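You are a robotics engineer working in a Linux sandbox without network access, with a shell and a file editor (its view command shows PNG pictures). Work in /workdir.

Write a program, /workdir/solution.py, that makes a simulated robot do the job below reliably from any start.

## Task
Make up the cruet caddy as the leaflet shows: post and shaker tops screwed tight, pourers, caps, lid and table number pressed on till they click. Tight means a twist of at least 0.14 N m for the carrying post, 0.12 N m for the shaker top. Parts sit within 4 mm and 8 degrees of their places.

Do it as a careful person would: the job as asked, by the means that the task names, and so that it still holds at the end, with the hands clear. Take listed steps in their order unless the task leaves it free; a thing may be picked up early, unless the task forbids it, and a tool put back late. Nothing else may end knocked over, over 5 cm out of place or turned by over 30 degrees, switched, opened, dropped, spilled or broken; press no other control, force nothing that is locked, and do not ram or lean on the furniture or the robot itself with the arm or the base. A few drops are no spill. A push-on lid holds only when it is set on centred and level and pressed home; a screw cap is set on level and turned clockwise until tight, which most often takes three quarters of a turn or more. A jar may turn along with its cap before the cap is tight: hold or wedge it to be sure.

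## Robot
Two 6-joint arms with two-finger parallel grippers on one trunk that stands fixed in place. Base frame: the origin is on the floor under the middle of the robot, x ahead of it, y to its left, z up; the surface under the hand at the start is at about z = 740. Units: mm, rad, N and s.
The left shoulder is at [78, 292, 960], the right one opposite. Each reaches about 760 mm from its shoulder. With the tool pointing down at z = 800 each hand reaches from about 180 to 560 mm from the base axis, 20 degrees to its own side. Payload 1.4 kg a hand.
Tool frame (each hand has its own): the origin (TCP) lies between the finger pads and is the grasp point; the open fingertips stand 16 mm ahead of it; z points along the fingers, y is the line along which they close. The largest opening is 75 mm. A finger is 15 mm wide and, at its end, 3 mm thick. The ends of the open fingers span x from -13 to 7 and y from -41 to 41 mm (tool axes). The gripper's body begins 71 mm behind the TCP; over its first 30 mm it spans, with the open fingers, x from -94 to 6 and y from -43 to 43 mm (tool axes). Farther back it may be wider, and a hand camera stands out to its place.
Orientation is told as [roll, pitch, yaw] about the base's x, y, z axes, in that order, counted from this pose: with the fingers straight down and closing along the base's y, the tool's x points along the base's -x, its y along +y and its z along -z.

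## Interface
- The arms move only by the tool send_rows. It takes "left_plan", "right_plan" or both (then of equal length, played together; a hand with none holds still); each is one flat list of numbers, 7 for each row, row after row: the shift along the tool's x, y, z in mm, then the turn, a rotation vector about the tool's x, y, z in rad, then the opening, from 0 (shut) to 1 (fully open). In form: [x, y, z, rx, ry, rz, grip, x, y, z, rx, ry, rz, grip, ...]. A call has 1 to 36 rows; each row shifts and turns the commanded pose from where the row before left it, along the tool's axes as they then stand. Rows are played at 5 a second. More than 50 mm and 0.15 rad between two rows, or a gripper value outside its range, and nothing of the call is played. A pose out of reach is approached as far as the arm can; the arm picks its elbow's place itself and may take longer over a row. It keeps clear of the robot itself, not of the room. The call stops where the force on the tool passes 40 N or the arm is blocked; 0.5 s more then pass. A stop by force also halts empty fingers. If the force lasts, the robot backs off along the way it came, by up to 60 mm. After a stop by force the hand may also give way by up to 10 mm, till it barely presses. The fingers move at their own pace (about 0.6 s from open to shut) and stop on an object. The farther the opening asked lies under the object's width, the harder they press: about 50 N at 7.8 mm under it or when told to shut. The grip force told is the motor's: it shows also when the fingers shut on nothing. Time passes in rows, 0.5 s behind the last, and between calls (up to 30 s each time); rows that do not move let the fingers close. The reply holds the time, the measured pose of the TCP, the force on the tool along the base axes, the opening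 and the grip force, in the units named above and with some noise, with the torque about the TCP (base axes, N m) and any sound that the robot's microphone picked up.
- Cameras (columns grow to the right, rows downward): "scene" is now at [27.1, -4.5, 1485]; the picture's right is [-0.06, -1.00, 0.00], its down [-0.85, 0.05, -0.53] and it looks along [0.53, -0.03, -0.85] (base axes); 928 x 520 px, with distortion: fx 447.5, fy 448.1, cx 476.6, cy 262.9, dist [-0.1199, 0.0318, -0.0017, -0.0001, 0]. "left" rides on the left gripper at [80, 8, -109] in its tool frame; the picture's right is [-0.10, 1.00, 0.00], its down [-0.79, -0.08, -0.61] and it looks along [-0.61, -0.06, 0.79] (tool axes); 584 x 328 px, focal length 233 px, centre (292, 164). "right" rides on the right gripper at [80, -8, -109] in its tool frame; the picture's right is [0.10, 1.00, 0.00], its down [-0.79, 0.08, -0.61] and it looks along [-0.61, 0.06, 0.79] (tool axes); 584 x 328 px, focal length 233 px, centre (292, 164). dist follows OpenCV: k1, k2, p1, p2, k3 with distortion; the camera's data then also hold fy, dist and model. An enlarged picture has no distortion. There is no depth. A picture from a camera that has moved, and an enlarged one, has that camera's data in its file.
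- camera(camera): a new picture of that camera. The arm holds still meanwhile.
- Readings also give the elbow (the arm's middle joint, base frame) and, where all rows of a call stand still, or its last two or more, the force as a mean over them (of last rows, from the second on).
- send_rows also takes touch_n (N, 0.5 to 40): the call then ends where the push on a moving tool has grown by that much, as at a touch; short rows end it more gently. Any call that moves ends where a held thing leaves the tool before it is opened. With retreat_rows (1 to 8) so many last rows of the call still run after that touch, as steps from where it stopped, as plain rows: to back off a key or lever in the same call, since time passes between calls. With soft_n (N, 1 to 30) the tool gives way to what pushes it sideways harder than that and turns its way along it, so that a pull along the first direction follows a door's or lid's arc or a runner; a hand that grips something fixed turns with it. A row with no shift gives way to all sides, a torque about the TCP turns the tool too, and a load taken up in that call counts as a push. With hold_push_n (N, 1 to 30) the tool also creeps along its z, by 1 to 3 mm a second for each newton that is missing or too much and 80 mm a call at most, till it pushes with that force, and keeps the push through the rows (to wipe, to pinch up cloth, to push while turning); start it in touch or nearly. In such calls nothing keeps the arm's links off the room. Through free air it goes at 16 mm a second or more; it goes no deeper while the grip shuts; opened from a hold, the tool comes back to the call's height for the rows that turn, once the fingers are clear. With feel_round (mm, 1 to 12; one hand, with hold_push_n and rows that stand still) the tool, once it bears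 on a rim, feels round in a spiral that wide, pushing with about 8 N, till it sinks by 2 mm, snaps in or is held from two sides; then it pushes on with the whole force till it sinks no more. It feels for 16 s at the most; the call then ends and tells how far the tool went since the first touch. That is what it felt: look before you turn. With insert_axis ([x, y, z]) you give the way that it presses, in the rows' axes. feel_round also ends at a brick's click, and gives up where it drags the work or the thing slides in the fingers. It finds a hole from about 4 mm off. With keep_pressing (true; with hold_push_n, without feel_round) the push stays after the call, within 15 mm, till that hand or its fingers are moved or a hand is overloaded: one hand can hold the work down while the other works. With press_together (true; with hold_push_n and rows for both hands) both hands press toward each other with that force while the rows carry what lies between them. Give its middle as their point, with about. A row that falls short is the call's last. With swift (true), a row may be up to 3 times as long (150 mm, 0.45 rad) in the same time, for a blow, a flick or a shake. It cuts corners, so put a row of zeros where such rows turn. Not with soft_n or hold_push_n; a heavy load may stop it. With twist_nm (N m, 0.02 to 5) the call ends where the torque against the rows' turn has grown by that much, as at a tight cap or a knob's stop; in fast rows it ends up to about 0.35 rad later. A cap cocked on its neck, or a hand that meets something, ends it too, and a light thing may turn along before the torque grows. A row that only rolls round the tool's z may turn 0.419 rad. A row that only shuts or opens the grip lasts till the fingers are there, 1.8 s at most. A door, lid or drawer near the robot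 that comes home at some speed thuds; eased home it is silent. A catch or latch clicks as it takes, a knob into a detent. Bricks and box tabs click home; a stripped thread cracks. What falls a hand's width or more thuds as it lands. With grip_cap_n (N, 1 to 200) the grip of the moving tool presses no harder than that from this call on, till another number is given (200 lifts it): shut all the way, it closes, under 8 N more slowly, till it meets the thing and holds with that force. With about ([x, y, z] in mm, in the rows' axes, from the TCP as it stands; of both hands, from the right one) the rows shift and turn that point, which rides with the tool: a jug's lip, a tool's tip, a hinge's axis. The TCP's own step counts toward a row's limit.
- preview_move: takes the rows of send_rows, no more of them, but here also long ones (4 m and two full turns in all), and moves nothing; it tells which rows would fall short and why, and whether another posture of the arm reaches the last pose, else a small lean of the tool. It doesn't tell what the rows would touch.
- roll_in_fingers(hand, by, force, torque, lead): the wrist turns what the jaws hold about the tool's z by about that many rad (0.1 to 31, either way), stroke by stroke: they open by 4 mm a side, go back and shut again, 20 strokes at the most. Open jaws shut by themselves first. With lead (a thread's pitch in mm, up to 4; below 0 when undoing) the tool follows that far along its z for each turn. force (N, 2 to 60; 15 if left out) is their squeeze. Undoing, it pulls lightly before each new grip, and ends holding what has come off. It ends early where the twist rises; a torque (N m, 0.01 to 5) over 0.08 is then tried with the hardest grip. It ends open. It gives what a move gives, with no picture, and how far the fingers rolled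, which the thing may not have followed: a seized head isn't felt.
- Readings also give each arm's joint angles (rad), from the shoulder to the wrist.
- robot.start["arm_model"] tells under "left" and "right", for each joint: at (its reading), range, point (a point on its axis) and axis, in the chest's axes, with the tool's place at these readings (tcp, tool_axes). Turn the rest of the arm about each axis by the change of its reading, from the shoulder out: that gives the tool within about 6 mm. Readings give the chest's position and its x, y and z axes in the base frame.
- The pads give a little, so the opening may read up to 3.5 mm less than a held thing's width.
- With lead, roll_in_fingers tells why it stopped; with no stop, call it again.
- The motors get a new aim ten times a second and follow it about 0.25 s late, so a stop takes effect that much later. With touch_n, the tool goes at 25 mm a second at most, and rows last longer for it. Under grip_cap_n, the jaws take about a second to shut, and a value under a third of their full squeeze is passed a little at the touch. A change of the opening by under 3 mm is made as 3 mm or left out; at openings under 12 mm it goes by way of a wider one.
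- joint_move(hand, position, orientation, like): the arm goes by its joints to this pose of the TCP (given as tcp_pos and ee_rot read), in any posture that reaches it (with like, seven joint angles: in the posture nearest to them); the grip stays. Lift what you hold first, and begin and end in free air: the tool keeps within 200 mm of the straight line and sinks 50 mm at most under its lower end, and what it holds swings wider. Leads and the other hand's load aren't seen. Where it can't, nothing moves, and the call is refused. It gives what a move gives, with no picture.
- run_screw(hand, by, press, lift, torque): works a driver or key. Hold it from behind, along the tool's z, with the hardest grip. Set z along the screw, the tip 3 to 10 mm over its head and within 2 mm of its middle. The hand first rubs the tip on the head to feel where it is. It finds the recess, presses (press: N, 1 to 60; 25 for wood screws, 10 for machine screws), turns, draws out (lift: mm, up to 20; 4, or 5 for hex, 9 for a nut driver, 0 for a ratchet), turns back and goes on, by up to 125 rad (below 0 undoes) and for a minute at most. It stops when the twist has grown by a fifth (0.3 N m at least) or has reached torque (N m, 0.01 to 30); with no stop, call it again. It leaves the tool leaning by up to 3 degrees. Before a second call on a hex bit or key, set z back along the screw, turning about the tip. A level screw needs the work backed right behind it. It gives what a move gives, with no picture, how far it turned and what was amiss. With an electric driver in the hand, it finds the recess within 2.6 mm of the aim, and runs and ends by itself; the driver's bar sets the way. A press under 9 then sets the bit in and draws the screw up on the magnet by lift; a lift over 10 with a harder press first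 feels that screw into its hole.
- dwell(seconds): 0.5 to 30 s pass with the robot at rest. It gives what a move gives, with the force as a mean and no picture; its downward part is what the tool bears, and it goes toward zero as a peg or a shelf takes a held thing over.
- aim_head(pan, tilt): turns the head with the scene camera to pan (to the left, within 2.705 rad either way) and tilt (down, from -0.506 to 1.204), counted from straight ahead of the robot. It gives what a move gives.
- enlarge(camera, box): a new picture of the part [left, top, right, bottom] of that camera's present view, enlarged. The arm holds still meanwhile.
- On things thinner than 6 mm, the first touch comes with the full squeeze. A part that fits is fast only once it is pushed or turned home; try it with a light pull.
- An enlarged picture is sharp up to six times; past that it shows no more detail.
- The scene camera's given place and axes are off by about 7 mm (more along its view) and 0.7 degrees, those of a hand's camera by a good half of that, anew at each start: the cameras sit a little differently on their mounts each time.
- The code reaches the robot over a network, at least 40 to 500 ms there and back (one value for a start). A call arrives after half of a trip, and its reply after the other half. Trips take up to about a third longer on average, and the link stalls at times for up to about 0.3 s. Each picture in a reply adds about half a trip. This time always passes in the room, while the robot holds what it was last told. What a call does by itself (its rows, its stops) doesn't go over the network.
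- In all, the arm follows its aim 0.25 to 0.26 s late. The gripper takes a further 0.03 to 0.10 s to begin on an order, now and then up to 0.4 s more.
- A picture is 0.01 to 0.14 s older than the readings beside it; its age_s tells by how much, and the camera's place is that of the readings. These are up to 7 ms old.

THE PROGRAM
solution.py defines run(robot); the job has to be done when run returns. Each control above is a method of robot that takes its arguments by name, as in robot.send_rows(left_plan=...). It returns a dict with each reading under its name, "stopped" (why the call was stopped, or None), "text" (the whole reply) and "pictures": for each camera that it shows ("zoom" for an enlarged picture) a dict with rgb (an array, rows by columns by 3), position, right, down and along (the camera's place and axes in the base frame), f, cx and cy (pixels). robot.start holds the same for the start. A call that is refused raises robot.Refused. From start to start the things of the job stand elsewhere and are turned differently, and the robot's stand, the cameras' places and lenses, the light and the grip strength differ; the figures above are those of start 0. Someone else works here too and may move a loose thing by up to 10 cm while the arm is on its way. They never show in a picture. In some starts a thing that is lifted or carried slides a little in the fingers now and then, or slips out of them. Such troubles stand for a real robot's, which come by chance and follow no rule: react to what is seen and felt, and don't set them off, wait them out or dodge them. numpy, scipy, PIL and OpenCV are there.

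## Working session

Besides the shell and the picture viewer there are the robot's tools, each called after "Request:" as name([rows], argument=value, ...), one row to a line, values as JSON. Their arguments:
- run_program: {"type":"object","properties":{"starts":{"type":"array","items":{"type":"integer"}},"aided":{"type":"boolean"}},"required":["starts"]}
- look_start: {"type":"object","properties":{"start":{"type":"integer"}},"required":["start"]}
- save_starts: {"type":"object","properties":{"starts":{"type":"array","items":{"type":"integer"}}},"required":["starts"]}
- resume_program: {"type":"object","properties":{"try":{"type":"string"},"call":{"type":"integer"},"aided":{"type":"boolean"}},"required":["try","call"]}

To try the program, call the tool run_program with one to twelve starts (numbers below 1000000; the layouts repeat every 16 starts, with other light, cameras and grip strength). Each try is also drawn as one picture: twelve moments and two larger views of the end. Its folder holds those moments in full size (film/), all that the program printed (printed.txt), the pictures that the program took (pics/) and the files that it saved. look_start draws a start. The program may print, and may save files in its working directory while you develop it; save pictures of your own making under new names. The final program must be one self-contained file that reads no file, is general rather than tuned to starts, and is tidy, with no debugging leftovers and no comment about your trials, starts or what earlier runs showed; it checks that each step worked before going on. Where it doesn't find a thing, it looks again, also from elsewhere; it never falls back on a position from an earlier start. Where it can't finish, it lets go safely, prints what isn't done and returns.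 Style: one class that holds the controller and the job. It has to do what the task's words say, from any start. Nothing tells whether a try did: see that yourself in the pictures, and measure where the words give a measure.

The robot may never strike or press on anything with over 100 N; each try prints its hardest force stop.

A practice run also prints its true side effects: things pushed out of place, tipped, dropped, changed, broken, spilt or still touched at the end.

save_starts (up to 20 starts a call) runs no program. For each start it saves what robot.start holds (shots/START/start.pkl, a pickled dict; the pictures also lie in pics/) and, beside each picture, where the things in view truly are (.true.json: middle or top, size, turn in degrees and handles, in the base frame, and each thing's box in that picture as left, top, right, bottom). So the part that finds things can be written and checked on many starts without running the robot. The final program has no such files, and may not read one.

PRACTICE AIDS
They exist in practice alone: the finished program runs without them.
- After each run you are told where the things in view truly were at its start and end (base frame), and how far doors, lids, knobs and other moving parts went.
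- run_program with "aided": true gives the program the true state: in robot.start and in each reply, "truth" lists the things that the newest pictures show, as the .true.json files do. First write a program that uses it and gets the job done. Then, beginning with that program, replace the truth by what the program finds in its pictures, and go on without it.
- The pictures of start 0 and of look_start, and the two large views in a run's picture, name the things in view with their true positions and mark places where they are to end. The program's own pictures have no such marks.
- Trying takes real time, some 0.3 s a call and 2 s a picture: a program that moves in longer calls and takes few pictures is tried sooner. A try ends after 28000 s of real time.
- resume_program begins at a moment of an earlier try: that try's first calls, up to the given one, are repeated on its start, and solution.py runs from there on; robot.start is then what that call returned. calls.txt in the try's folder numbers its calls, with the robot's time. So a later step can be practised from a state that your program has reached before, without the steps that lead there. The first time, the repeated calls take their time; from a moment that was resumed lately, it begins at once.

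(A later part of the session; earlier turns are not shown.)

```bash
cd /workdir; cat src/j_skills.py src/k_screw.py
```

```text
    # ---- Taking and setting down --------------------------------------------------------------

    def hover_near(self, hand, target, points):
        """A roomy pose with a free straight way to the target, from which the points are seen if possible."""
        self.target = target
        ups, backs = np.array(list(product((0, 15, 30, 50, 75, 105, 140, 180), (0, 25, 50, 80)))).T
        hovers = shift(np.outer(ups, Z)) @ target @ shift(np.outer(backs, -Z))
        gaps, need = self.room(hand, hovers), min(self.room(hand, target[None])[0] - 2, 4)
        blockers = [thing for thing in self.things.values() if thing.hand is None]
        seen = np.array([in_sight(self.hand_view(hand, hover), points, blockers).mean() for hover in hovers])
        costs = way_length(hovers, target) / 100 - 2 * seen + 4 * np.maximum(1 - gaps / 22, 0)
        for i in np.argsort(costs):
            if gaps[i] > 6 and self.room(hand, straight(hovers[i], target)).min() > need:
                return hovers[i]
        raise Setback(f"no free approach for the {hand} arm")

    def withdraw(self, hand):
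        """Backs the hand away from what it has worked on."""
        tool = self.tool(hand)
        try:
            self.glide(hand, self.hover_near(hand, tool, carry(tool, [3 * FINGERTIP * Z])), 10.0)
        except Setback:
            self.edge_away(hand)

    def reach(self, hand, thing, grasp, opening, point=PINCH):
        """Brings the tool to a pose at a thing, by sight; stops short where the thing has moved."""
        arm, planned = self.arms[hand], thing.pose @ grasp
        target = lambda: thing.pose @ grasp
        if not thing.hand:
            self.park(OTHER[hand])
        arm.opening = min(opening, FULLY_OPEN)
        marks = carry(thing.pose, thing.shape.rim + unit(thing.shape.rim - thing.shape.middle) * 3)
        self.travel(hand, self.hover_near(hand, planned, marks))
        self.see_landmarks(self.picture(hand), ("block", "stand"))
        for short, margin in ((12, 20), (0, 8)):
            if self.locate(self.close_up(hand, [thing], margin), thing) is False and not self.locate(
                    self.close_up("scene", [thing], margin), thing, (0,)):
                raise Setback(f"the {thing.name} is not where it was")
            if way_length(planned, target()) > 45:
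                return False
            back = self.tool(hand)[:3, 3] - target()[:3, 3]
            self.glide(hand, shift(unit(back) * min(short, np.linalg.norm(back))) @ target(), 6.0 + short / 1.5)
        self.settle(hand, target(), point, 0.9)
        return True

    def grip(self, hand, thing):
        opening = self.arms[hand].opening
        self.set_opening(hand, 0)
        if not self.has_hold(hand, thing):
            self.set_opening(hand, opening)
            raise Setback(f"the fingers missed the {thing.name}")

    def attach(self, hand, thing):
        """Notes that the pads hold a thing and have centred it; too wide an opening tells that it is still askew."""
        tool = self.tool(hand)
        slopes = in_axes(tool).T @ (self.thing_slopes(thing) - lever(tool, thing.pose) @ self.tool_slopes(hand))
        held = inverse(tool) @ thing.pose
        pinch = shift(held[:3, 3] + held[:3, 2] * np.dot(PINCH - held[:3, 3], held[:3, 2]) if is_turned(thing)
                      else PINCH - held[:3, 1] * np.dot(PINCH - held[:3, 3], held[:3, 1]))
        across = unit(Y - held[:3, 2] * held[1, 2]) if is_turned(thing) else held[:3, 1] * np.sign(held[1, 1])
        askew = max(self.arms[hand].width - self.width_at(hand, thing) - 0.5, 0) / 10
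        centring = np.r_[-pinch[1, 3] * Y, unit(np.cross(across, Y)) * max(angle_between(across, Y) - askew, 0)]
        thing.hand, thing.base, thing.in_hand = hand, None, nudged(pinch, centring) @ inverse(pinch) @ held
        to_origin = lever(pinch, held)
        noise = spread(np.array([0.7, 0.3, 0.7]) + 3 * askew, np.array([0.6, 1.2, 0.6]) + 18 * askew)
        self.redefine(thing.name, to_origin @ np.diag([1, 0, 1, 0, 1, 0]) @ lever(held, pinch) @ slopes,
                      to_origin @ noise @ to_origin.T)
        thing.pose, self.arms[hand].held = self.thing_pose(thing), thing

    def take(self, thing, move):
        """Picks a thing up and looks how it sits in the fingers."""
        hand = move.hand
        if self.reach(hand, thing, move.pick, girth(thing.shape, move.pick) + 18):
            self.handled.add(thing.name)
            thing.rest = thing.pose
            self.grip(hand, thing)
            self.attach(hand, thing)
            self.glide(hand, shift(26 * Z) @ self.tool(hand), 6.0)
            self.locate(self.close_up(hand, [thing]), thing)

    def hand_over(self, thing, move):
        """Holds the load out and has the other hand take it."""
        giver, taker = move.hand, OTHER[move.hand]
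        self.travel(giver, move.goal @ move.grasp)
        self.see_landmarks(self.picture(giver))
        self.locate(self.close_up(giver, [thing]), thing, (1, 4, 12))
        if self.reach(taker, thing, move.onward, girth(thing.shape, move.onward) + 18):
            self.grip(taker, thing)
            self.attach(taker, thing)
            self.arms[giver].held = None
            self.set_opening(giver, self.arms[giver].width + 22)
            self.withdraw(giver)
            self.locate(self.close_up(taker, [thing]), thing, (1, 4, 12))
        self.park(OTHER[thing.hand])

    def let_go(self, hand, pose, noise, base=None):
        """Opens the fingers, notes the load at rest and backs away."""
        arm = self.arms[hand]
        thing, arm.held = arm.held, None
        self.ease(hand)
        self.set_opening(hand, arm.width + 11)
        self.put(thing.name, pose, noise, base)
        self.withdraw(hand)

    def put_down(self, thing, goal):
        """Sets the load down on the table."""
        hand = thing.hand
        above = lambda gap: shift(gap * Z) @ goal @ inverse(thing.in_hand)
        self.travel(hand, self.hover_near(hand, above(20), goal[None, :3, 3]))
        self.see_landmarks(self.picture(hand))
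        self.locate(self.close_up(hand, [thing]), thing, (1, 4, 12))
        self.glide(hand, above(20))
        self.glide(hand, above(6), 6.0)
        self.lower(hand, above(-9), PINCH, 0)
        pose = shift((thing.pose[:3, 3] - goal[:3, 3]) * [1, 1, 0]) @ goal
        self.let_go(hand, pose, spread([2, 2, 0.1], [0.05, 0.05, 3]))

    # ---- Fitting ------------------------------------------------------------------------------

    def look_at_fit(self, thing, base, sizes):
        """Corrects the poses of a load and of what it is to sit on, by the hand's camera and the head's."""
        self.see_landmarks(self.picture(thing.hand))
        seen = []
        for camera in (thing.hand, "scene"):
            view = self.close_up(camera, [thing] if base.name == "block" else [thing, base])
            seen.append(self.locate(view, base, (0, 3)))
            self.locate(view, thing, sizes if camera in SIDES else (0,))
        if False in seen and True not in seen:
            raise Setback(f"the {base.name} is not where it was")

    def insert(self, thing, goal):
        """Brings the load over its place and lowers it, trying round about till it goes in."""
        hand, seat = thing.hand, self.seats[thing.name]
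        base = self.things[seat.base]
        place, foot = inverse(base.pose) @ goal, lambda: thing.in_hand[:3, 3]
        above = lambda gap: shift(gap * Z) @ base.pose @ place @ inverse(thing.in_hand)
        marks = carry(goal, sunflower(8, 25, 35) + (seat.entry + 3) * Z)
        self.travel(hand, self.hover_near(hand, above(seat.entry + 14), marks))
        self.look_at_fit(thing, base, (1, 4, 12))
        self.glide(hand, above(seat.entry + 14))
        self.glide(hand, above(seat.entry + 5), 6.0)
        for along, across in PECKS:
            self.settle(hand, above(seat.entry + 5), foot(), 1.5)
            self.look_at_fit(thing, base, (0.5, 3))
            ray = unit((thing.pose[:3, 3] - self.whole_view(hand).pose[:3, 3]) * [1, 1, 0])
            aside = shift(along * ray + across * np.cross(Z, ray))
            self.settle(hand, aside @ above(seat.entry + 3.5), foot())
            for steered in (5, 0, 0):
                left = self.lower(hand, aside @ above(-2), foot(), steered) - 2
                if self.clicked or left < min(seat.entry - 4, 8):
                    return
                self.press(hand, foot(), 6)
                if left + step_between(thing.pose, base.pose @ place)[2] < 1.5:
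                    break
            if self.clicked:
                return
            self.ease(hand)
            self.glide(hand, shift((seat.entry + 5 - left) * Z) @ self.tool(hand), 4.0)
            self.jostle(self.things["block"], BLOCK_SLIDE)
        raise Setback(f"the {thing.name} does not go in")

    def set_in_place(self, thing, goal):
        """Puts the load in its place, and presses it home if the grip can."""
        hand, seat = thing.hand, self.seats[thing.name]
        place = inverse(self.things[seat.base].pose) @ goal
        seat.turned, seat.tight, self.clicked = 0.0, False, False
        self.insert(thing, goal)
        if thing.kind in PRESSES and not self.clicked:
            self.press(hand, thing.in_hand[:3, 3], PRESSES[thing.kind][0])
        self.jostle(self.things["block"], BLOCK_SLIDE)
        self.let_go(hand, self.things[seat.base].pose @ place, spread([0.8, 0.8, 1.0], 1.5), seat.base)

    def offset(self, thing):
        """A part's pose as told from its seat."""
        return inverse(self.seat_pose(thing.name, self.things)) @ thing.pose

    def sits(self, thing):
        off, lowest = self.offset(thing), -THREADS.get(thing.kind, (0, 0))[1] - 4
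        return np.hypot(*off[:2, 3]) < 5 and lowest < off[2, 3] < 5 and angle_between(off[:3, 2], Z) < 9 * DEG

    def inspect(self, thing):
        """Checks by sight, from up to three sides, that a part sits in its place; if not, it is a loose part again."""
        seen = []
        for side in range(3):
            if side:
                points = carry(thing.pose, thing.shape.rim + 5 * unit(thing.shape.rim - thing.shape.middle))
                self.go_to_see(points, np.ones(len(points)), (60, 200))
            self.see_landmarks(self.picture(self.hand))
            seen += [self.locate(self.close_up(camera, [thing], 15), thing, (0, 4, 12)) for camera in (self.hand, "scene")]
            if True in seen[-2:] and self.sits(thing):
                return
        if False in seen and True not in seen:
            self.forget(thing)
        elif not self.sits(thing):
            thing.base = None
        if not self.is_seated(thing.name):
            raise Setback(f"the {thing.name} does not sit in its place")

    def press_home(self, thing, gripped):
        """Presses a part that sits loose till it clicks: with the fingertips, or gripped anew."""
        if gripped:
            grasps, costs = standing_grasps(thing.kind)
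            points, openings = np.tile(PINCH, (len(grasps), 1)), girth(thing.shape, grasps) + 12
        else:
            grasps, points, costs = pressing_poses(thing.kind)
            openings = np.full(len(grasps), PRESSES[thing.kind][2])
        hand, index, spin = self.best_contact(thing, grasps, costs, openings)
        grasp, point, opening = spin @ grasps[index], points[index], openings[index]
        if not self.reach(hand, thing, shift((0 if gripped else 4) * Z) @ grasp, opening, point):
            raise Setback(f"the {thing.name} has moved")
        if gripped:
            self.grip(hand, thing)
        else:
            self.lower(hand, shift(-8 * Z) @ thing.pose @ grasp, point, 3)
        self.press(hand, point, 32)
        self.ease(hand)
        self.set_opening(hand, opening)
        self.jostle(self.things["block"], BLOCK_SLIDE)
        self.withdraw(hand)

    # ---- Screwing -----------------------------------------------------------------------------

    def circle(self, thing, arc, start, end):
        return levelled(thing.pose) @ turn(Z, np.linspace(start, end, int(abs(end - start) / 0.06) + 2)) @ arc.grasp

    def arc_angle(self, thing, arc):
        """Where on its arc the hand is."""
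        spin = inverse(levelled(thing.pose)) @ self.tool(arc.hand) @ inverse(arc.grasp)
        middle = (arc.start + arc.end) / 2
        return middle + wrapped(heading(spin[:3, 0]) - middle)

    def twist(self, thing, arc, force, torque, pace):
        """Turns the gripped part clockwise to the end of the arc; tells whether the torque stopped it first."""
        hand, seat, (pitch, length) = arc.hand, self.seats[thing.name], THREADS[thing.kind]
        start = self.arc_angle(thing, arc)
        self.bear(hand, self.arms[hand].reading, PINCH, force)
        way = self.circle(thing, arc, start, arc.end)
        way = shift((self.tool(hand)[2, 3] - way[0, 2, 3]) * Z) @ way
        stopped = self.follow(hand, way, pace, force, twist_nm=torque)["stopped"]
        before, seat.turned = seat.turned, seat.turned + start - self.arc_angle(thing, arc)
        sunk = np.minimum(np.array([before, seat.turned]) * pitch / (2 * np.pi), length)
        thing.pose = shift((sunk[0] - sunk[1]) * Z) @ thing.pose
        return "torque" in str(stopped)

    def stroke(self, thing, arc, late, again):
        """One stroke, so many rad after the thread should have ended; tells whether the torque stopped it.

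        Near the end a shaker is wedged in its hole, so that it does not turn along.
        """
        hand, force, torque = arc.hand, -12.0 * Z, 0.3 if again else 0.2
        if thing.kind == "top":
            torque = 0.2 if late < 5 else 0.16
            if late + arc.start - arc.end > -0.6:
                force = -16 * Z + 5 * unit((self.things["block"].pose[:3, 3] - thing.pose[:3, 3]) * [1, 1, 0])
        self.follow(hand, self.circle(thing, arc, self.arc_angle(thing, arc), arc.start), 24.0)
        self.see_landmarks(self.picture(hand))
        self.locate(self.close_up(hand, [thing], 15), thing, (0, 3))
        self.settle(hand, self.circle(thing, arc, arc.start, arc.end)[0], PINCH, 0.9)
        self.grip(hand, thing)
        stopped = self.twist(thing, arc, force, torque, 8.0 if again else 14.0)
        self.ease(hand)
        self.set_opening(hand, arc.opening)
        self.jostle(self.things["block"], BLOCK_SLIDE)
        self.jostle(thing, spread(0.4, 0.3))
        return stopped

    def screw(self, thing):
        """Turns a part that sits on its thread clockwise till the torque has stopped two strokes running."""
        seat, (pitch, length), arc = self.seats[thing.name], THREADS[thing.kind], self.best_arc(thing)
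        whole, stops = 2 * np.pi * length / pitch, 0
        if not self.reach(arc.hand, thing, turn(Z, arc.way_in) @ arc.grasp, arc.opening):
            raise Setback(f"the {thing.name} has moved")
        for _ in range(int((max(whole - seat.turned, 0) + 7) / (arc.start - arc.end)) + 4):
            stops = stops + 1 if self.stroke(thing, arc, seat.turned - whole, stops > 0) else 0
            seat.tight = stops >= 2 and seat.turned > whole - 0.35
            if seat.tight:
                break
        self.follow(arc.hand, self.circle(thing, arc, self.arc_angle(thing, arc), arc.way_in), 24.0)
        self.withdraw(arc.hand)
        self.jostle(thing, spread([0, 0, 1.5], 0))
        if not seat.tight:
            self.inspect(thing)
            if self.offset(thing)[2, 3] > -0.4 * length:
                thing.base = None
                raise Setback(f"the {thing.name} has not taken the thread")
            seat.tight = stops >= 2 and self.offset(thing)[2, 3] < 1.2 - length
```

```bash
cd /workdir; cat src/l_survey.py src/m_job.py src/z_run.py; cat lab.py dev_solution.py mode.sh ed.py
```

```text
    # ---- Searching ----------------------------------------------------------------------------

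    def missing(self, names=KINDS):
        return [name for name in names if name not in self.things]

    def forget(self, thing):
        for part in self.stack_on(thing):
            del self.things[part.name]

    def has_room(self, thing):
        """Whether a thing could be there, or would stand in another."""
        balls = shape_balls(thing.shape)
        others = [other for other in self.things.values() if other.name != thing.name and other.hand is None]
        return gap_to(others, carry(thing.pose, balls[:, :3])[None], balls[:, 3])[0] > -8

    def detect(self, view, name, spots, cell):
        """Looks for a thing on the table round the spots, and notes it if it is found."""
        kind, blockers, best = KINDS[name], self.blockers(view), Record(worth=0.5 if name.startswith("pourer") else 0.58)
        size = 3 + SHAPES[kind].radius / 20
        noise = spread([size, size, 0.1], [0.05, 0.05, 6])
        upset = name in self.handled and len(SHAPES[kind].cones) > 0
        for lying in (False, True) if upset else RESTS.get(kind) or (False,):
            model = Record(name=name, kind=kind, shape=SHAPES[kind], pose=resting(kind, lying))
            for pose in candidates(view, model, spots, cell, blockers):
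                found = self.sight(view, self.put(name, pose, noise))
                del self.things[name]
                if found and found.seen >= 20 and self.has_room(found):
                    found.worth, found.start = likeness(view, found, blockers), pose
                    best = found if found.worth > best.worth else best
        if hasattr(best, "start"):
            self.put(name, best.start, noise)
            self.accept(view, best)

    def scan(self, view, spots, cell):
        """Looks in a view for all that is missing; the post is in its stand at first, the menu in its holder."""
        seen = tones_at(view, (spots[:, None] + sunflower(12, 0, cell / 2)).reshape(-1, 3), self.blockers(view))
        if len(seen) < 12:
            return
        view.table = np.median(seen, axis=0)
        for name in self.missing():
            partner, place = PARTNERS.get(name, (None, None))
            if partner in self.things and not self.handled & {name, partner}:
                thing = self.put(name, self.things[partner].pose @ shift(place), spread([0.8, 0.8, 0.3], 0.7), partner)
                if name == "holder":
                    thing.base, self.things[partner].base = None, name
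                self.locate(view, thing, (0,))
            elif not partner or self.handled & {name, partner}:
                self.detect(view, name, spots, cell)

    def scan_table(self):
        view = self.overview(3, 340)
        self.scan(view, table_grid(100), 100)
        return view

    def search(self, view, wanted):
        """Looks for the wanted things with the hands' cameras, first where the head's view shows least."""
        things, points = list(self.things.values()), table_grid(25)
        reach = np.min([np.linalg.norm((points - arm_base(side))[:, :2], axis=1) for side in SIDES.values()], 0)
        points = points[(reach < 740) & (gap_to(things, points[:, None] + 8 * Z, 0.0) > 3)
                        & (np.abs(points[:, 1] - np.mean(self.span)) < np.ptp(self.span) / 2 + 120)
                        & in_sight(view, points, [thing for thing in things if thing.name == "leaflet"])]
        needs = np.where(in_sight(view, points + 8 * Z, self.blockers(view)), 0.1, 1.0)
        neighbours = np.linalg.norm(points[:, None] - points, axis=-1) < 110
        for _ in range(24):
            if not self.missing(wanted):
                break
            near = np.flatnonzero(neighbours[(neighbours @ needs).argmax()])
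            seen = near[self.go_to_see(points[near] + 8 * Z, needs[near], (110, 330))]
            needs[near] *= 0.6
            if len(seen):
                self.see_landmarks(self.picture(self.hand), ("block", "stand", "menu", "napkins", "oil", "vinegar"))
                self.scan(self.picture(self.hand, np.concatenate([points[seen] - 20 * X, points[seen] + 60 * Z]), 3.0),
                          np.unique(np.round(points[seen] / 50), axis=0) * [50, 50, 0] + TABLE * Z, 55)
                needs[seen] *= 0.1

    def survey(self):
        """Clears the head's view, finds the things and gets to know the arms."""
        for hand, side in SIDES.items():
            self.follow(hand, swing(side, self.tool(hand), parked_tool(side)), 40.0)
        self.call("aim_head", pan=0.0, tilt=0.92)
        self.cameras["scene"] = self.picture("scene")
        view = self.scan_table()
        if self.missing():
            view = self.scan_table()
        across = [thing.pose[1, 3] for thing in self.things.values()] or [0.0]
        self.span = min(across), max(across)
        self.floor = TABLE + min(max([0] + [SHAPES[KINDS[name]].height for name in self.missing()]), 150)
        self.search(view, ["block"])
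        if "block" in self.things:
            for hand in SIDES:
                self.calibrate(hand)
            self.search(view, KINDS)
        self.floor = TABLE

    def take_stock(self, wanted):
        """With the hands parked, checks where the loose things are, and looks for any that are gone."""
        for hand in SIDES:
            self.park(hand)
        view, gone = self.overview(2, 90), []
        for thing in list(self.things.values()):
            if thing.name not in self.things or thing.hand or thing.name in SEATS and self.is_seated(thing.name):
                continue
            found = self.sight(view, thing)
            if found and found.support > 0.6 and found.surprise < 12 and thing.name not in wanted:
                continue
            sizes = (1, 4, 12, 40) if thing.name == "block" else (1, 4, 12)
            if self.locate(self.close_up("scene", [thing], 40), thing, sizes) is False and thing.name != "block":
                gone += self.stack_on(thing)
                self.forget(thing)
        if gone or self.missing(wanted):
            self.search(self.scan_table(), wanted)
        for thing in gone:
            if thing.name not in self.things:
                self.put(thing.name, thing.pose, spread([5, 5, 0.1], [0.05, 0.05, 5]), thing.base)

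    # ---- The job ------------------------------------------------------------------------------

    def bring(self, name):
        """Takes a part to its place, by way of the table or the other hand where one grasp won't do."""
        for count in range(12):
            if count == 0 or not self.things[name].hand:
                self.take_stock([name])
            if name not in self.things:
                raise Setback(f"the {name} is not to be found")
            thing, move = self.things[name], self.best_move(name, self.things)
            if move.cost > 200:
                raise Setback(f"no hand can bring the {name} to its place")
            if not thing.hand:
                self.take(thing, move)
            elif move.to == "hand":
                self.hand_over(thing, move)
            elif move.to == "table":
                self.put_down(thing, move.goal)
            else:
                return self.set_in_place(thing, move.goal)
        raise Setback(f"the {name} did not get to its place")

    def unload(self, thing):
        """Sets the load down on a free spot, or else where it came from."""
        move = self.best_stopover(thing, self.holds(thing, self.things), self.things)
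        self.put_down(thing, move.goal if move.cost < np.inf else thing.rest)

    def recover(self, keep_load=False):
        """Takes the push off, lets go of what needn't be held and parks both hands."""
        for hand, arm in [*self.arms.items()] * 3:
            try:
                if way_length(self.tool(hand), parked_tool(arm.side)) > 60 or arm.held:
                    self.ease(hand)
                    if arm.held and not keep_load:
                        self.unload(arm.held)
                    if not arm.held and arm.opening < arm.width:
                        self.set_opening(hand, arm.width + 11)
                    self.park(hand)
            except (Setback, self.robot.Refused) as setback:
                print(setback)

    def is_fast(self, name):
        kind = KINDS[name]
        return self.seats[name].tight if kind in THREADS else self.clicked or kind not in PRESSES

    def mount(self, name):
        """Does all for one part, trying again in another way after a setback."""
        self.clicked, self.shunned, presses = False, [], 0
        for _ in range(10):
            try:
                self.target = None
                if not self.is_seated(name):
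                    self.bring(name)
                elif not self.is_fast(name) and KINDS[name] in THREADS:
                    self.screw(self.things[name])
                elif not self.is_fast(name):
                    presses += 1
                    self.press_home(self.things[name], gripped=presses % 3 == 0)
                self.inspect(self.things[name])
                if self.is_fast(name):
                    self.seats[name].done = True
                    return
            except (Setback, self.robot.Refused) as setback:
                print(f"{name}: {setback}")
                if self.target is not None:
                    self.shunned.append(self.target)
                self.recover(keep_load=len(self.shunned) % 2 == 1 or RESTS.get(KINDS[name]) == ())
        self.recover()

    def work_through(self):
        """Takes the leaflet's steps in their order, as far as each part gets to its place."""
        for step in STEPS:
            for name in self.arrange([name for name in step if not self.seats[name].done]):
                self.mount(name)
                if not self.is_seated(name):
                    return

    def review(self):
        """Looks whether all that was done still holds."""
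        for name, seat in self.seats.items():
            thing = self.things.get(name)
            try:
                if seat.done and thing and self.locate(self.close_up("scene", [thing], 15), thing, (0,)) is False:
                    self.inspect(thing)
            except (Setback, self.robot.Refused) as setback:
                print(setback)
            seat.done = seat.done and self.is_seated(name)
            self.recover()

    def make_up(self):
        for _ in range(3):
            try:
                self.survey()
                break
            except (Setback, self.robot.Refused) as setback:
                print(setback)
        undone = list(self.seats)
        for _ in range(2):
            if undone and "block" in self.things:
                self.work_through()
                self.recover()
                self.review()
                undone = [name for name, seat in self.seats.items() if not seat.done]
        print("Not done: " + ", ".join(undone) if undone else "The caddy is made up.")
def run(robot):
    CruetCaddy(robot).make_up()
from lay import *
import os,functools,traceback,builtins
def quiet(x): return np.array2string(np.asarray(x,float),precision=1,suppress_small=True,separator=' ',max_line_width=200).replace('  ',' ').replace('[ ','[')
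def tilt(T): return round(np.degrees(np.arccos(np.clip(-T[2,2],-1,1))))
class Lab(CruetCaddy):
    """logs to log.txt (lines starting with '.' are fits), states to st/N.pkl, checkpoints to ck/NAME.pkl"""
    def __init__(s,robot):
        super().__init__(robot); s.ncall=0; s.begin(robot)
    def begin(s,robot):
        s.robot=robot; s.last=robot.start; s.t0=time.time(); os.makedirs('st',exist_ok=True); os.makedirs('ck',exist_ok=True); open('log.txt','w')
    def log(s,*a):
        with open('log.txt','a') as f: print(*a,file=f)
    def call(s,control,**k):
        r=super().call(control,**k); s.last={**s.last,**r}; s.ncall+=1
        if r.get('stopped') and 'amount asked' not in r['stopped']: s.log(f'  #{s.ncall} STOP',r['stopped'][:150])
        if r.get('heard'): s.log(f'  #{s.ncall} heard',r['heard'])
        return r
    def state(s): return {k:v for k,v in s.__dict__.items() if k not in('robot','last','t0')}
    def picture(s,camera,points=None,most=6.0):
        v=super().picture(camera,points,most)
        if not os.environ.get('MOCK'):
            d=s.state(); d.update(view=changed(v,rgb=cv2.imencode('.jpg',v.rgb.astype(np.uint8),[1,97,cv2.IMWRITE_JPEG_SAMPLING_FACTOR,0x111111])[1],levels={}),truth=s.last.get('truth'),doubt=s.doubt.astype(np.float32),
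                cameras={c:changed(x,rgb=None,levels={}) for c,x in s.cameras.items()}); pickle.dump(d,open(f'st/{s.ncall}.pkl','wb'))
        return v
    def overview(s,*a):
        v=super().overview(*a); d=s.state(); d.update(view=changed(v,rgb=cv2.imencode('.jpg',v.rgb.astype(np.uint8),[1,97,cv2.IMWRITE_JPEG_SAMPLING_FACTOR,0x111111])[1],levels={}),truth=s.last.get('truth'),cameras={c:changed(x,rgb=None,levels={}) for c,x in s.cameras.items()})
        pickle.dump(d,open(f'st/{s.ncall}.pkl','wb')); return v
    def accept(s,view,f):
        d=step_between(s.thing_pose(f),f.pose); s.log(f'. #{s.ncall} {view.camera[0]} {f.name}: n{f.seen} sup {f.support:.2f} sur {f.surprise:.0f} size {getattr(f,"size","-")} d{quiet(d*[1,1,1,57,57,57])}'); super().accept(view,f)
    def locate(s,view,thing,sizes=(0,3,12)):
        p=thing.pose; r=super().locate(view,thing,sizes); d=way_length(p,thing.pose)
        if r is False: f=s.sight(view,thing); s.log(f'  #{s.ncall} {view.camera[0]} NOT SEEN {thing.name}',f and f'n{f.seen} sup {f.support:.2f} sur {f.surprise:.0f}')
        elif r is None: s.log(f'. #{s.ncall} {view.camera[0]} hidden {thing.name}')
        elif d>20: s.log(f'  #{s.ncall} {view.camera[0]} MOVED {thing.name}',quiet(step_between(p,thing.pose)*[1,1,1,57,57,57]))
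        return r
    def weigh_ends(s,view,t): a=t.lead; p=t.pose; super().weigh_ends(view,t); s.log(f'. #{s.ncall} {view.camera[0]} lead {t.name} {a:.2f}->{t.lead:.2f}','FLIP'*bool(p[:3,2]@t.pose[:3,2]<0))
    def tru(s,name):
        if name not in s.things: return ''
        t=s.things[name]; m=carry(t.pose,t.shape.height/2*Z)
        C=[x for x in s.last.get('truth') or [] if KIND.get(x['name'])==t.kind]
        if not C: return ''
        x=min(C,key=lambda x:np.linalg.norm(m-x['centre'])); return f"true-est{quiet(x['centre']-m)} tilt {x['tilt']}"
    def rel(s,t): o=inverse(s.seat_pose(t.name,s.things))@t.pose; return f'off{quiet(o[:3,3])} {np.degrees(np.arccos(min(o[2,2],1))):.0f}deg'
    def scan(s,view,spots,cell):
        a=s.missing(); super().scan(view,spots,cell); s.log(f'  #{s.ncall} scan {view.camera}: found',[n for n in a if n in s.things] if len(a)<12 else 'most','missing',s.missing())
    def best_move(s,name,scene):
        m=super().best_move(name,scene)
        if scene is s.things: s.log(f'  #{s.ncall} move {name} cost {m.cost:.1f}',m.cost<np.inf and f"{m.hand} {m.to} {quiet(m.goal[:2,3])*(m.to!='place')}",'' if m.cost==np.inf or m.pick is None else f'from{quiet(scene[name].pose[:2,3])} tilt {tilt(scene[name].pose@m.pick)} z{carry(m.pick,PINCH)[2]:.0f}')
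        return m
    def grip(s,h,t):
        try: super().grip(h,t)
        finally: t.name in SEATS and s.is_seated(t.name) and s.has_hold(h,t) or s.log(f'  #{s.ncall} grip w{s.arms[h].width}')
    def lower(s,h,target,point,steered):
        r=super().lower(h,target,point,steered); t=s.arms[h].held; s.log(f'  #{s.ncall} lowered left {r:.1f} F{s.last[h+"_force"]}',s.rel(t) if t and steered else '',f'tilt {tilt(s.tool(h))}'); return r
    def bear(s,h,rest,point,force):
        r=super().bear(h,rest,point,force); s.peak=max(getattr(s,'peak',0),r[h+'_force'][2]); return r
    def press(s,h,point,most):
        s.peak=0; a=s.tool(h); super().press(h,point,most); s.log(f'  #{s.ncall} pressed {most}: peak {s.peak} went{quiet(carry(s.tool(h),point)-carry(a,point))}')
    def twist(s,t,arc,force,torque,pace):
        r=super().twist(t,arc,force,torque,pace); s.log(f'  #{s.ncall} twist {torque} f{np.linalg.norm(force):.0f} to {np.degrees(s.seats[t.name].turned):.0f}','TIGHT'*r,f'M{s.last[arc.hand+"_torque"][2]} F{s.last[arc.hand+"_force"]}'); return r
    def best_arc(s,t):
        a=super().best_arc(t); s.log(f'  #{s.ncall} arc {a.hand} {np.degrees(a.start-a.end):.0f}deg tilt {tilt(a.grasp)}'); return a
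    def inspect(s,t):
        try: super().inspect(t)
        finally: s.log(f'  #{s.ncall} inspected',t.name,s.rel(t),s.tru(t.name))
    def recover(s,keep_load=False): e=sys.exc_info()[1]; e and s.log(f'  #{s.ncall} RECOVER',e); super().recover(keep_load)
    def work_through(s):
        if getattr(s,'passed',0): return
        s.passed=1
        for step in STEPS:
            for name in s.arrange([n for n in step if not s.seats[n].done]):
                if s.seats[name].base=='block' or s.is_seated(s.seats[name].base): s.mount(name)
        s.log(f'== review #{s.ncall}')
    def mount(s,name):
        if not os.environ.get('MOCK'): s.call('dwell',seconds=.5); pickle.dump(s.state(),open(f'ck/{name}.pkl','wb'))
        s.log(f'== {name} #{s.ncall} clock {s.last["clock"]:.0f} real {time.time()-s.t0:.0f}'); super().mount(name); s.seats[name].done or s.log('  FAILED',name)
    @classmethod
    def resume(cls,robot,run,name):
        s=object.__new__(cls); s.__dict__.update(pickle.load(open(rundir(run)+f'/ck/{name}.pkl','rb'))); s.begin(robot); s.survey=lambda:None; s.passed=0; s.state=lambda:{k:v for k,v in Lab.state(s).items() if k not in('survey','state')}; return s
def rundir(run):
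    a,*b=run.split('_'); return glob.glob(f'/workdir/runs/{a}_start{b[0] if b else "*"}')[0]
def load(run,n):
    d=pickle.load(open(rundir(run)+f'/st/{n}.pkl','rb')); s=object.__new__(CruetCaddy); s.__dict__.update(d); s.doubt=s.doubt.astype(float); v=s.view; v.rgb=cv2.imdecode(v.rgb,1).astype(np.float32); return s,v
def over(i):
    d=pickle.load(open(glob.glob(f'/workdir/runs/*_start{i}/over.pkl')[-1],'rb')); v=d['view']; v.rgb=v.rgb.astype(np.float32); v.levels={}
    s=object.__new__(CruetCaddy); from mock import Mock; s.__init__(Mock(i%16)); s.arms=d['arms']; s.cameras['scene']=d['cam']
    T=truth(i%16); T.update({n:t for n,t in from_truth(d['truth'] or []).items() if ' ' not in n or n not in T}); return s,v,T
import sys; sys.path.insert(0,'/workdir')
from lab import *
def run(robot):
    s=Lab(robot)
    try: s.make_up()
    finally: s.log(f'END #{s.ncall} clock {s.last["clock"]} real {time.time()-s.t0:.0f}')
# mode.sh dev|final : what solution.py is
cd /workdir
if [ "$1" = dev ]; then cp dev_solution.py solution.py; else cat src/[a-z]_*.py > solution.py; python3 -m py_compile solution.py; wc -l solution.py; fi
import glob
def path(f): return '/workdir/'+f if '.' in f else glob.glob(f'/workdir/src/{f}*.py')[0]
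def sub(f,a,b,n=1):
    f=path(f); s=open(f).read(); assert a in s,(f,a[:60]); open(f,'w').write(s.replace(a,b) if n==0 else s.replace(a,b,n))
def cut(f,a,b,new):
    p=path(f); s=open(p).read(); i=s.index(a); j=s.index(b,i) if b else len(s); open(p,'w').write(s[:i]+new+s[j:])
```

```bash
cd /workdir; cat lg.sh; echo; grep -n "^==" runs/038_start33/log.txt | head -30; FITS=1 ./lg.sh 038_33 'cap 1' | cut -c1-150 | head -60; ls runs; df -h /workdir | tail -1
```

```text
# lg.sh RUN_START [PART]: log of a try, or of one part
f=$(ls -d /workdir/runs/${1%_*}_start${1#*_})/log.txt
if [ -n "$2" ]; then awk -v p="== $2" 'index($0,"== ")==1{on=(index($0,p)==1)} on' "$f"; else cat "$f"; fi | if [ -n "$FITS" ]; then cat; else grep -v '^\.'; fi | sed 's/^  //' | cut -c1-140

34:== post #38 clock 100 real 246
94:== number #191 clock 349 real 371
120:== menu #237 clock 399 real 407
144:== napkins #288 clock 450 real 441
282:== oil #688 clock 851 real 737
306:== vinegar #735 clock 902 real 769
329:== pourer 1 #781 clock 960 real 806
362:== pourer 2 #834 clock 983 real 852
392:== cap 1 #904 clock 1061 real 903
715:== salt #1408 clock 1774 real 1385
741:== pot #1467 clock 1956 real 3066
768:== pepper #1527 clock 2034 real 3134
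796:== top 1 #1581 clock 2107 real 3189
837:== top 2 #1702 clock 2306 real 3327
880:== lid #1833 clock 2543 real 3489
904:== review #1890
== cap 1 #904 clock 1061 real 903
. #910 s cap 1: n91 sup 0.81 sur 1 size 1 d[4.6 -2.9 -7.4 -0.  0. -1.1]
. #910 s lead cap 1 0.00->1.77 
#910 move cap 1 cost 1.7 right place  from[490.1 -282. ] tilt 10 z9
#912 r NOT SEEN stand n63 sup 0.39 sur 3
. #913 r cap 1: n142 sup 0.84 sur 2 size 0 d[-0.2 1.2 -1.6 -0.1 0.  0. ]
. #913 r lead cap 1 1.77->3.98 
. #915 r cap 1: n226 sup 0.78 sur 0 size 0 d[-0. -0.5 -0.8 0.1 -0. -0. ]
. #915 r lead cap 1 3.98->8.11 
#917 grip w13.3
. #919 r cap 1: n114 sup 0.82 sur 1 size 12 d[0.2 -2.5 -6.7 -4.3 0.4 -0.1]
#919 move cap 1 cost 1.4 right place  
. #922 r pourer 2: n70 sup 0.85 sur 4 size 0 d[-1.2 0.7 -1.7 0.1 0.  0. ]
. #922 r cap 1: n45 sup 0.76 sur 0 size 1 d[0.9 0.6 0.2 0.4 -0.6 0. ]
. #923 s pourer 2: n88 sup 0.74 sur 2 size 0 d[1.8 -0.1 -2.1 -0.1 -0.3 -0.1]
. #923 s hidden cap 1
. #927 r pourer 2: n116 sup 0.79 sur 7 size 0 d[2.1 0.1 -0.1 0.  0.3 -0.1]
. #927 r cap 1: n51 sup 0.76 sur 0 size 0.5 d[0.8 0.6 0.4 -0.  0.2 0. ]
. #928 s hidden pourer 2
. #928 s hidden cap 1
#935 lowered left 15.0 F[1.1, 0.7, 3.4] off[-0.2 0.2 13. ] 2deg tilt 76
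#937 pressed 6: peak 6.8 went[-0.2 0.5 1.5]
. #942 r pourer 2: n130 sup 0.76 sur 5 size 0 d[1.9 -0.1 0.8 -0.  0.3 -0.2]
. #942 r cap 1: n51 sup 0.73 sur 0 size 0.5 d[0.5 0.3 0.2 -0.1 0.2 0. ]
. #943 s hidden pourer 2
. #943 s hidden cap 1
#950 lowered left 14.3 F[-0.5, -0.3, 3.6] off[0.7 0.2 12.3] 1deg tilt 76
#953 pressed 6: peak 10.5 went[-0.5 0.7 1.6]
. #958 r pourer 2: n117 sup 0.84 sur 2 size 0 d[-0.4 1.7 -0.1 -0.  0.1 0.1]
. #958 r cap 1: n51 sup 0.76 sur 0 size 0.5 d[0.2 0.2 0.1 -0.  0.1 0. ]
. #959 s pourer 2: n51 sup 0.76 sur 2 size 0 d[-0.2 -1.1 -0.6 -0.2 -0.1 0.1]
. #959 s hidden cap 1
#966 lowered left 14.6 F[2.1, 0.6, 1.3] off[2.  1.5 12.6] 1deg tilt 76
#969 pressed 6: peak 11.7 went[-0.4 -0.6 0.9]
. #974 r pourer 2: n109 sup 0.83 sur 0 size 0 d[0.6 -0. -0.1 -0.  0.1 -0.1]
. #974 r cap 1: n50 sup 0.75 sur 0 size 0.5 d[0.3 0.2 0.1 0.1 -0.1 0. ]
. #975 s hidden pourer 2
. #975 s hidden cap 1
#981 lowered left 14.6 F[-1.2, -0.4, 3.3] off[-0.5 -0.3 12.6] 1deg tilt 75
#983 pressed 6: peak 7.1 went[-1.  0.1 0.8]
. #988 r pourer 2: n87 sup 0.77 sur 2 size 0 d[1.3 -0.4 -0.3 -0.  0.1 -0.2]
. #988 r cap 1: n50 sup 0.75 sur 0 size 0.5 d[0.3 0.2 0.1 0. -0.  0. ]
. #989 s hidden pourer 2
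. #989 s hidden cap 1
#999 lowered left 14.7 F[-0.7, 0.0, 3.5] off[0.6 0.9 12.7] 1deg tilt 75
#1002 pressed 6: peak 10.8 went[-0.5 0.2 1.4]
. #1007 r pourer 2: n128 sup 0.83 sur 0 size 0 d[0.3 0.5 0.2 0.2 0.1 -0. ]
. #1007 r cap 1: n51 sup 0.77 sur 0 size 0.5 d[0.1 0.1 0.1 -0.  0. -0. ]
. #1008 s hidden pourer 2
. #1008 s hidden cap 1
#1015 lowered left 14.9 F[3.1, 2.0, 0.9] off[0.8 -0.2 13. ] 1deg tilt 75
#1018 pressed 6: peak 11.5 went[-1.7 0.8 1.5]
. #1023 r pourer 2: n113 sup 0.82 sur 0 size 0 d[-0. -0.2 -0. -0.  0. -0. ]
. #1023 r cap 1: n50 sup 0.74 sur 0 size 0.5 d[0.2 0.2 0.1 0.1 -0.  0. ]
. #1024 s hidden pourer 2
. #1024 s hidden cap 1
#1032 lowered left 14.3 F[1.2, 1.3, 3.3] off[2.4 1.9 12.4] 1deg tilt 75
#1034 pressed 6: peak 8.2 went[-0.1 1.1 2.1]
. #1040 r pourer 2: n101 sup 0.80 sur 2 size 0 d[-0.9 0.9 -0.4 0.  0.1 0.1]
. #1040 r cap 1: n52 sup 0.73 sur 0 size 0.5 d[0.  0.  0.  0.1 -0. -0. ]
002_start8
003_start8
004_start8
005_start8
006_start8
007_start8
008_start12
008_start5
008_start8
009_start12
009_start8
010_start0
011_start0
012_start3
012_start9
013_start0
014_start0
015_start0
016_start0
016_start21
017_start0
018_start0
019_start0
020_start0
021_start0
022_start0
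023_start0
024_start0
025_start0
026_start0
027_start0
028_start0
029_start0
030_start0
031_start0
032_start0
033_start0
034_start0
035_start0
036_start17
036_start18
036_start19
036_start22
036_start23
036_start26
036_start30
036_start37
037_start20
037_start21
038_start33
038_start34
038_start35
038_start39
038_start42
038_start47
/dev/vda        252G  6.0G   76G   8% /
```

```bash
cd /workdir; for s in 33 34 35 39 42 47; do echo -n "$s: "; awk '/^== /{if(n)printf "%s:%d/%d ",n,c,substr(k,2)-0; n=$2; if($3!~/^#/){n=n $3;k=$4}else k=$3; c=0} /lowered.*off/{c++} END{print ""}' runs/038_start$s/log.txt; done; ./lg.sh 038_33 napkins | head -12;  ./lg.sh 038_33 napkins | tail -8
```

```text
33: post:1/38 number:1/191 menu:1/237 napkins:14/288 oil:1/688 vinegar:1/735 pourer1:0/781 pourer2:1/834 cap1:14/904 salt:1/1408 pot:1/1467 pepper:1/1527 top1:1/1581 top2:1/1702 lid:1/1833 
34: post:1/53 number:1/212 menu:12/259 napkins:13/541 vinegar:1/875 oil:1/923 pourer1:1/969 pourer2:2/1039 
35: post:24/56 menu:10/743 napkins:15/973 oil:1/1406 vinegar:1/1461 pourer1:1/1511 pourer2:1/1586 cap1:1/1700 cap2:1/1777 salt:1/1890 pot:1/1945 pepper:1/1993 top1:1/2049 top2:1/2172 lid:1/2292 
39: post:1/70 number:1/229 menu:35/281 napkins:27/1099 oil:1/1787 vinegar:1/1838 pourer1:1/1896 pourer2:1/1986 cap1:6/2060 cap2:1/2248 salt:1/2350 pot:1/2400 pepper:1/2459 top1:1/2509 top2:1/2636 lid:1/2765 
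42: 
47: 
== napkins #288 clock 450 real 441
#294 s MOVED holder [16.3 -5.3 -0.  -0.1 -0.3 -17.6]
#295 move napkins cost 4.1 right place  from[404. -448.9] tilt 15 z64
#302 grip w20.3
#304 move napkins cost 4.0 right place  
#309 s NOT SEEN napkins n187 sup 0.60 sur 57
#314 s NOT SEEN napkins n193 sup 0.36 sur 3
#327 lowered left 14.9 F[6.1, 3.6, 7.2] off[0.6 1.7 13. ] 6deg tilt 14
#330 pressed 6: peak 13.9 went[0.6 -1.3 1. ]
#337 s NOT SEEN napkins n246 sup 0.42 sur 19
#350 lowered left 14.5 F[4.7, 3.7, 10.8] off[1.3 0.7 12.6] 5deg tilt 14
#352 pressed 6: peak 6.8 went[0.6 -0.5 1.6]
#615 move napkins cost 0.9 left place  
#619 s NOT SEEN napkins n226 sup 0.80 sur 62
#644 lowered left 17.7 F[4.1, 0.0, 8.5] off[1.8 -0.5 15.7] 1deg tilt 45
#646 pressed 6: peak 9.9 went[1.1 -0.1 1.3]
#666 lowered left 18.2 F[-1.6, 1.0, 8.6] off[0.7 -0.3 16.2] 1deg tilt 46
#670 pressed 6: peak 6.1 went[-0.3 1.2 -1.7]
#681 lowered left 1.0 F[5.2, 0.0, 9.5]  tilt 46
#687 inspected napkins off[-0.2 0.6 -0.3] 0deg true-est[-1.4 0.6 -0.4] tilt 0
```

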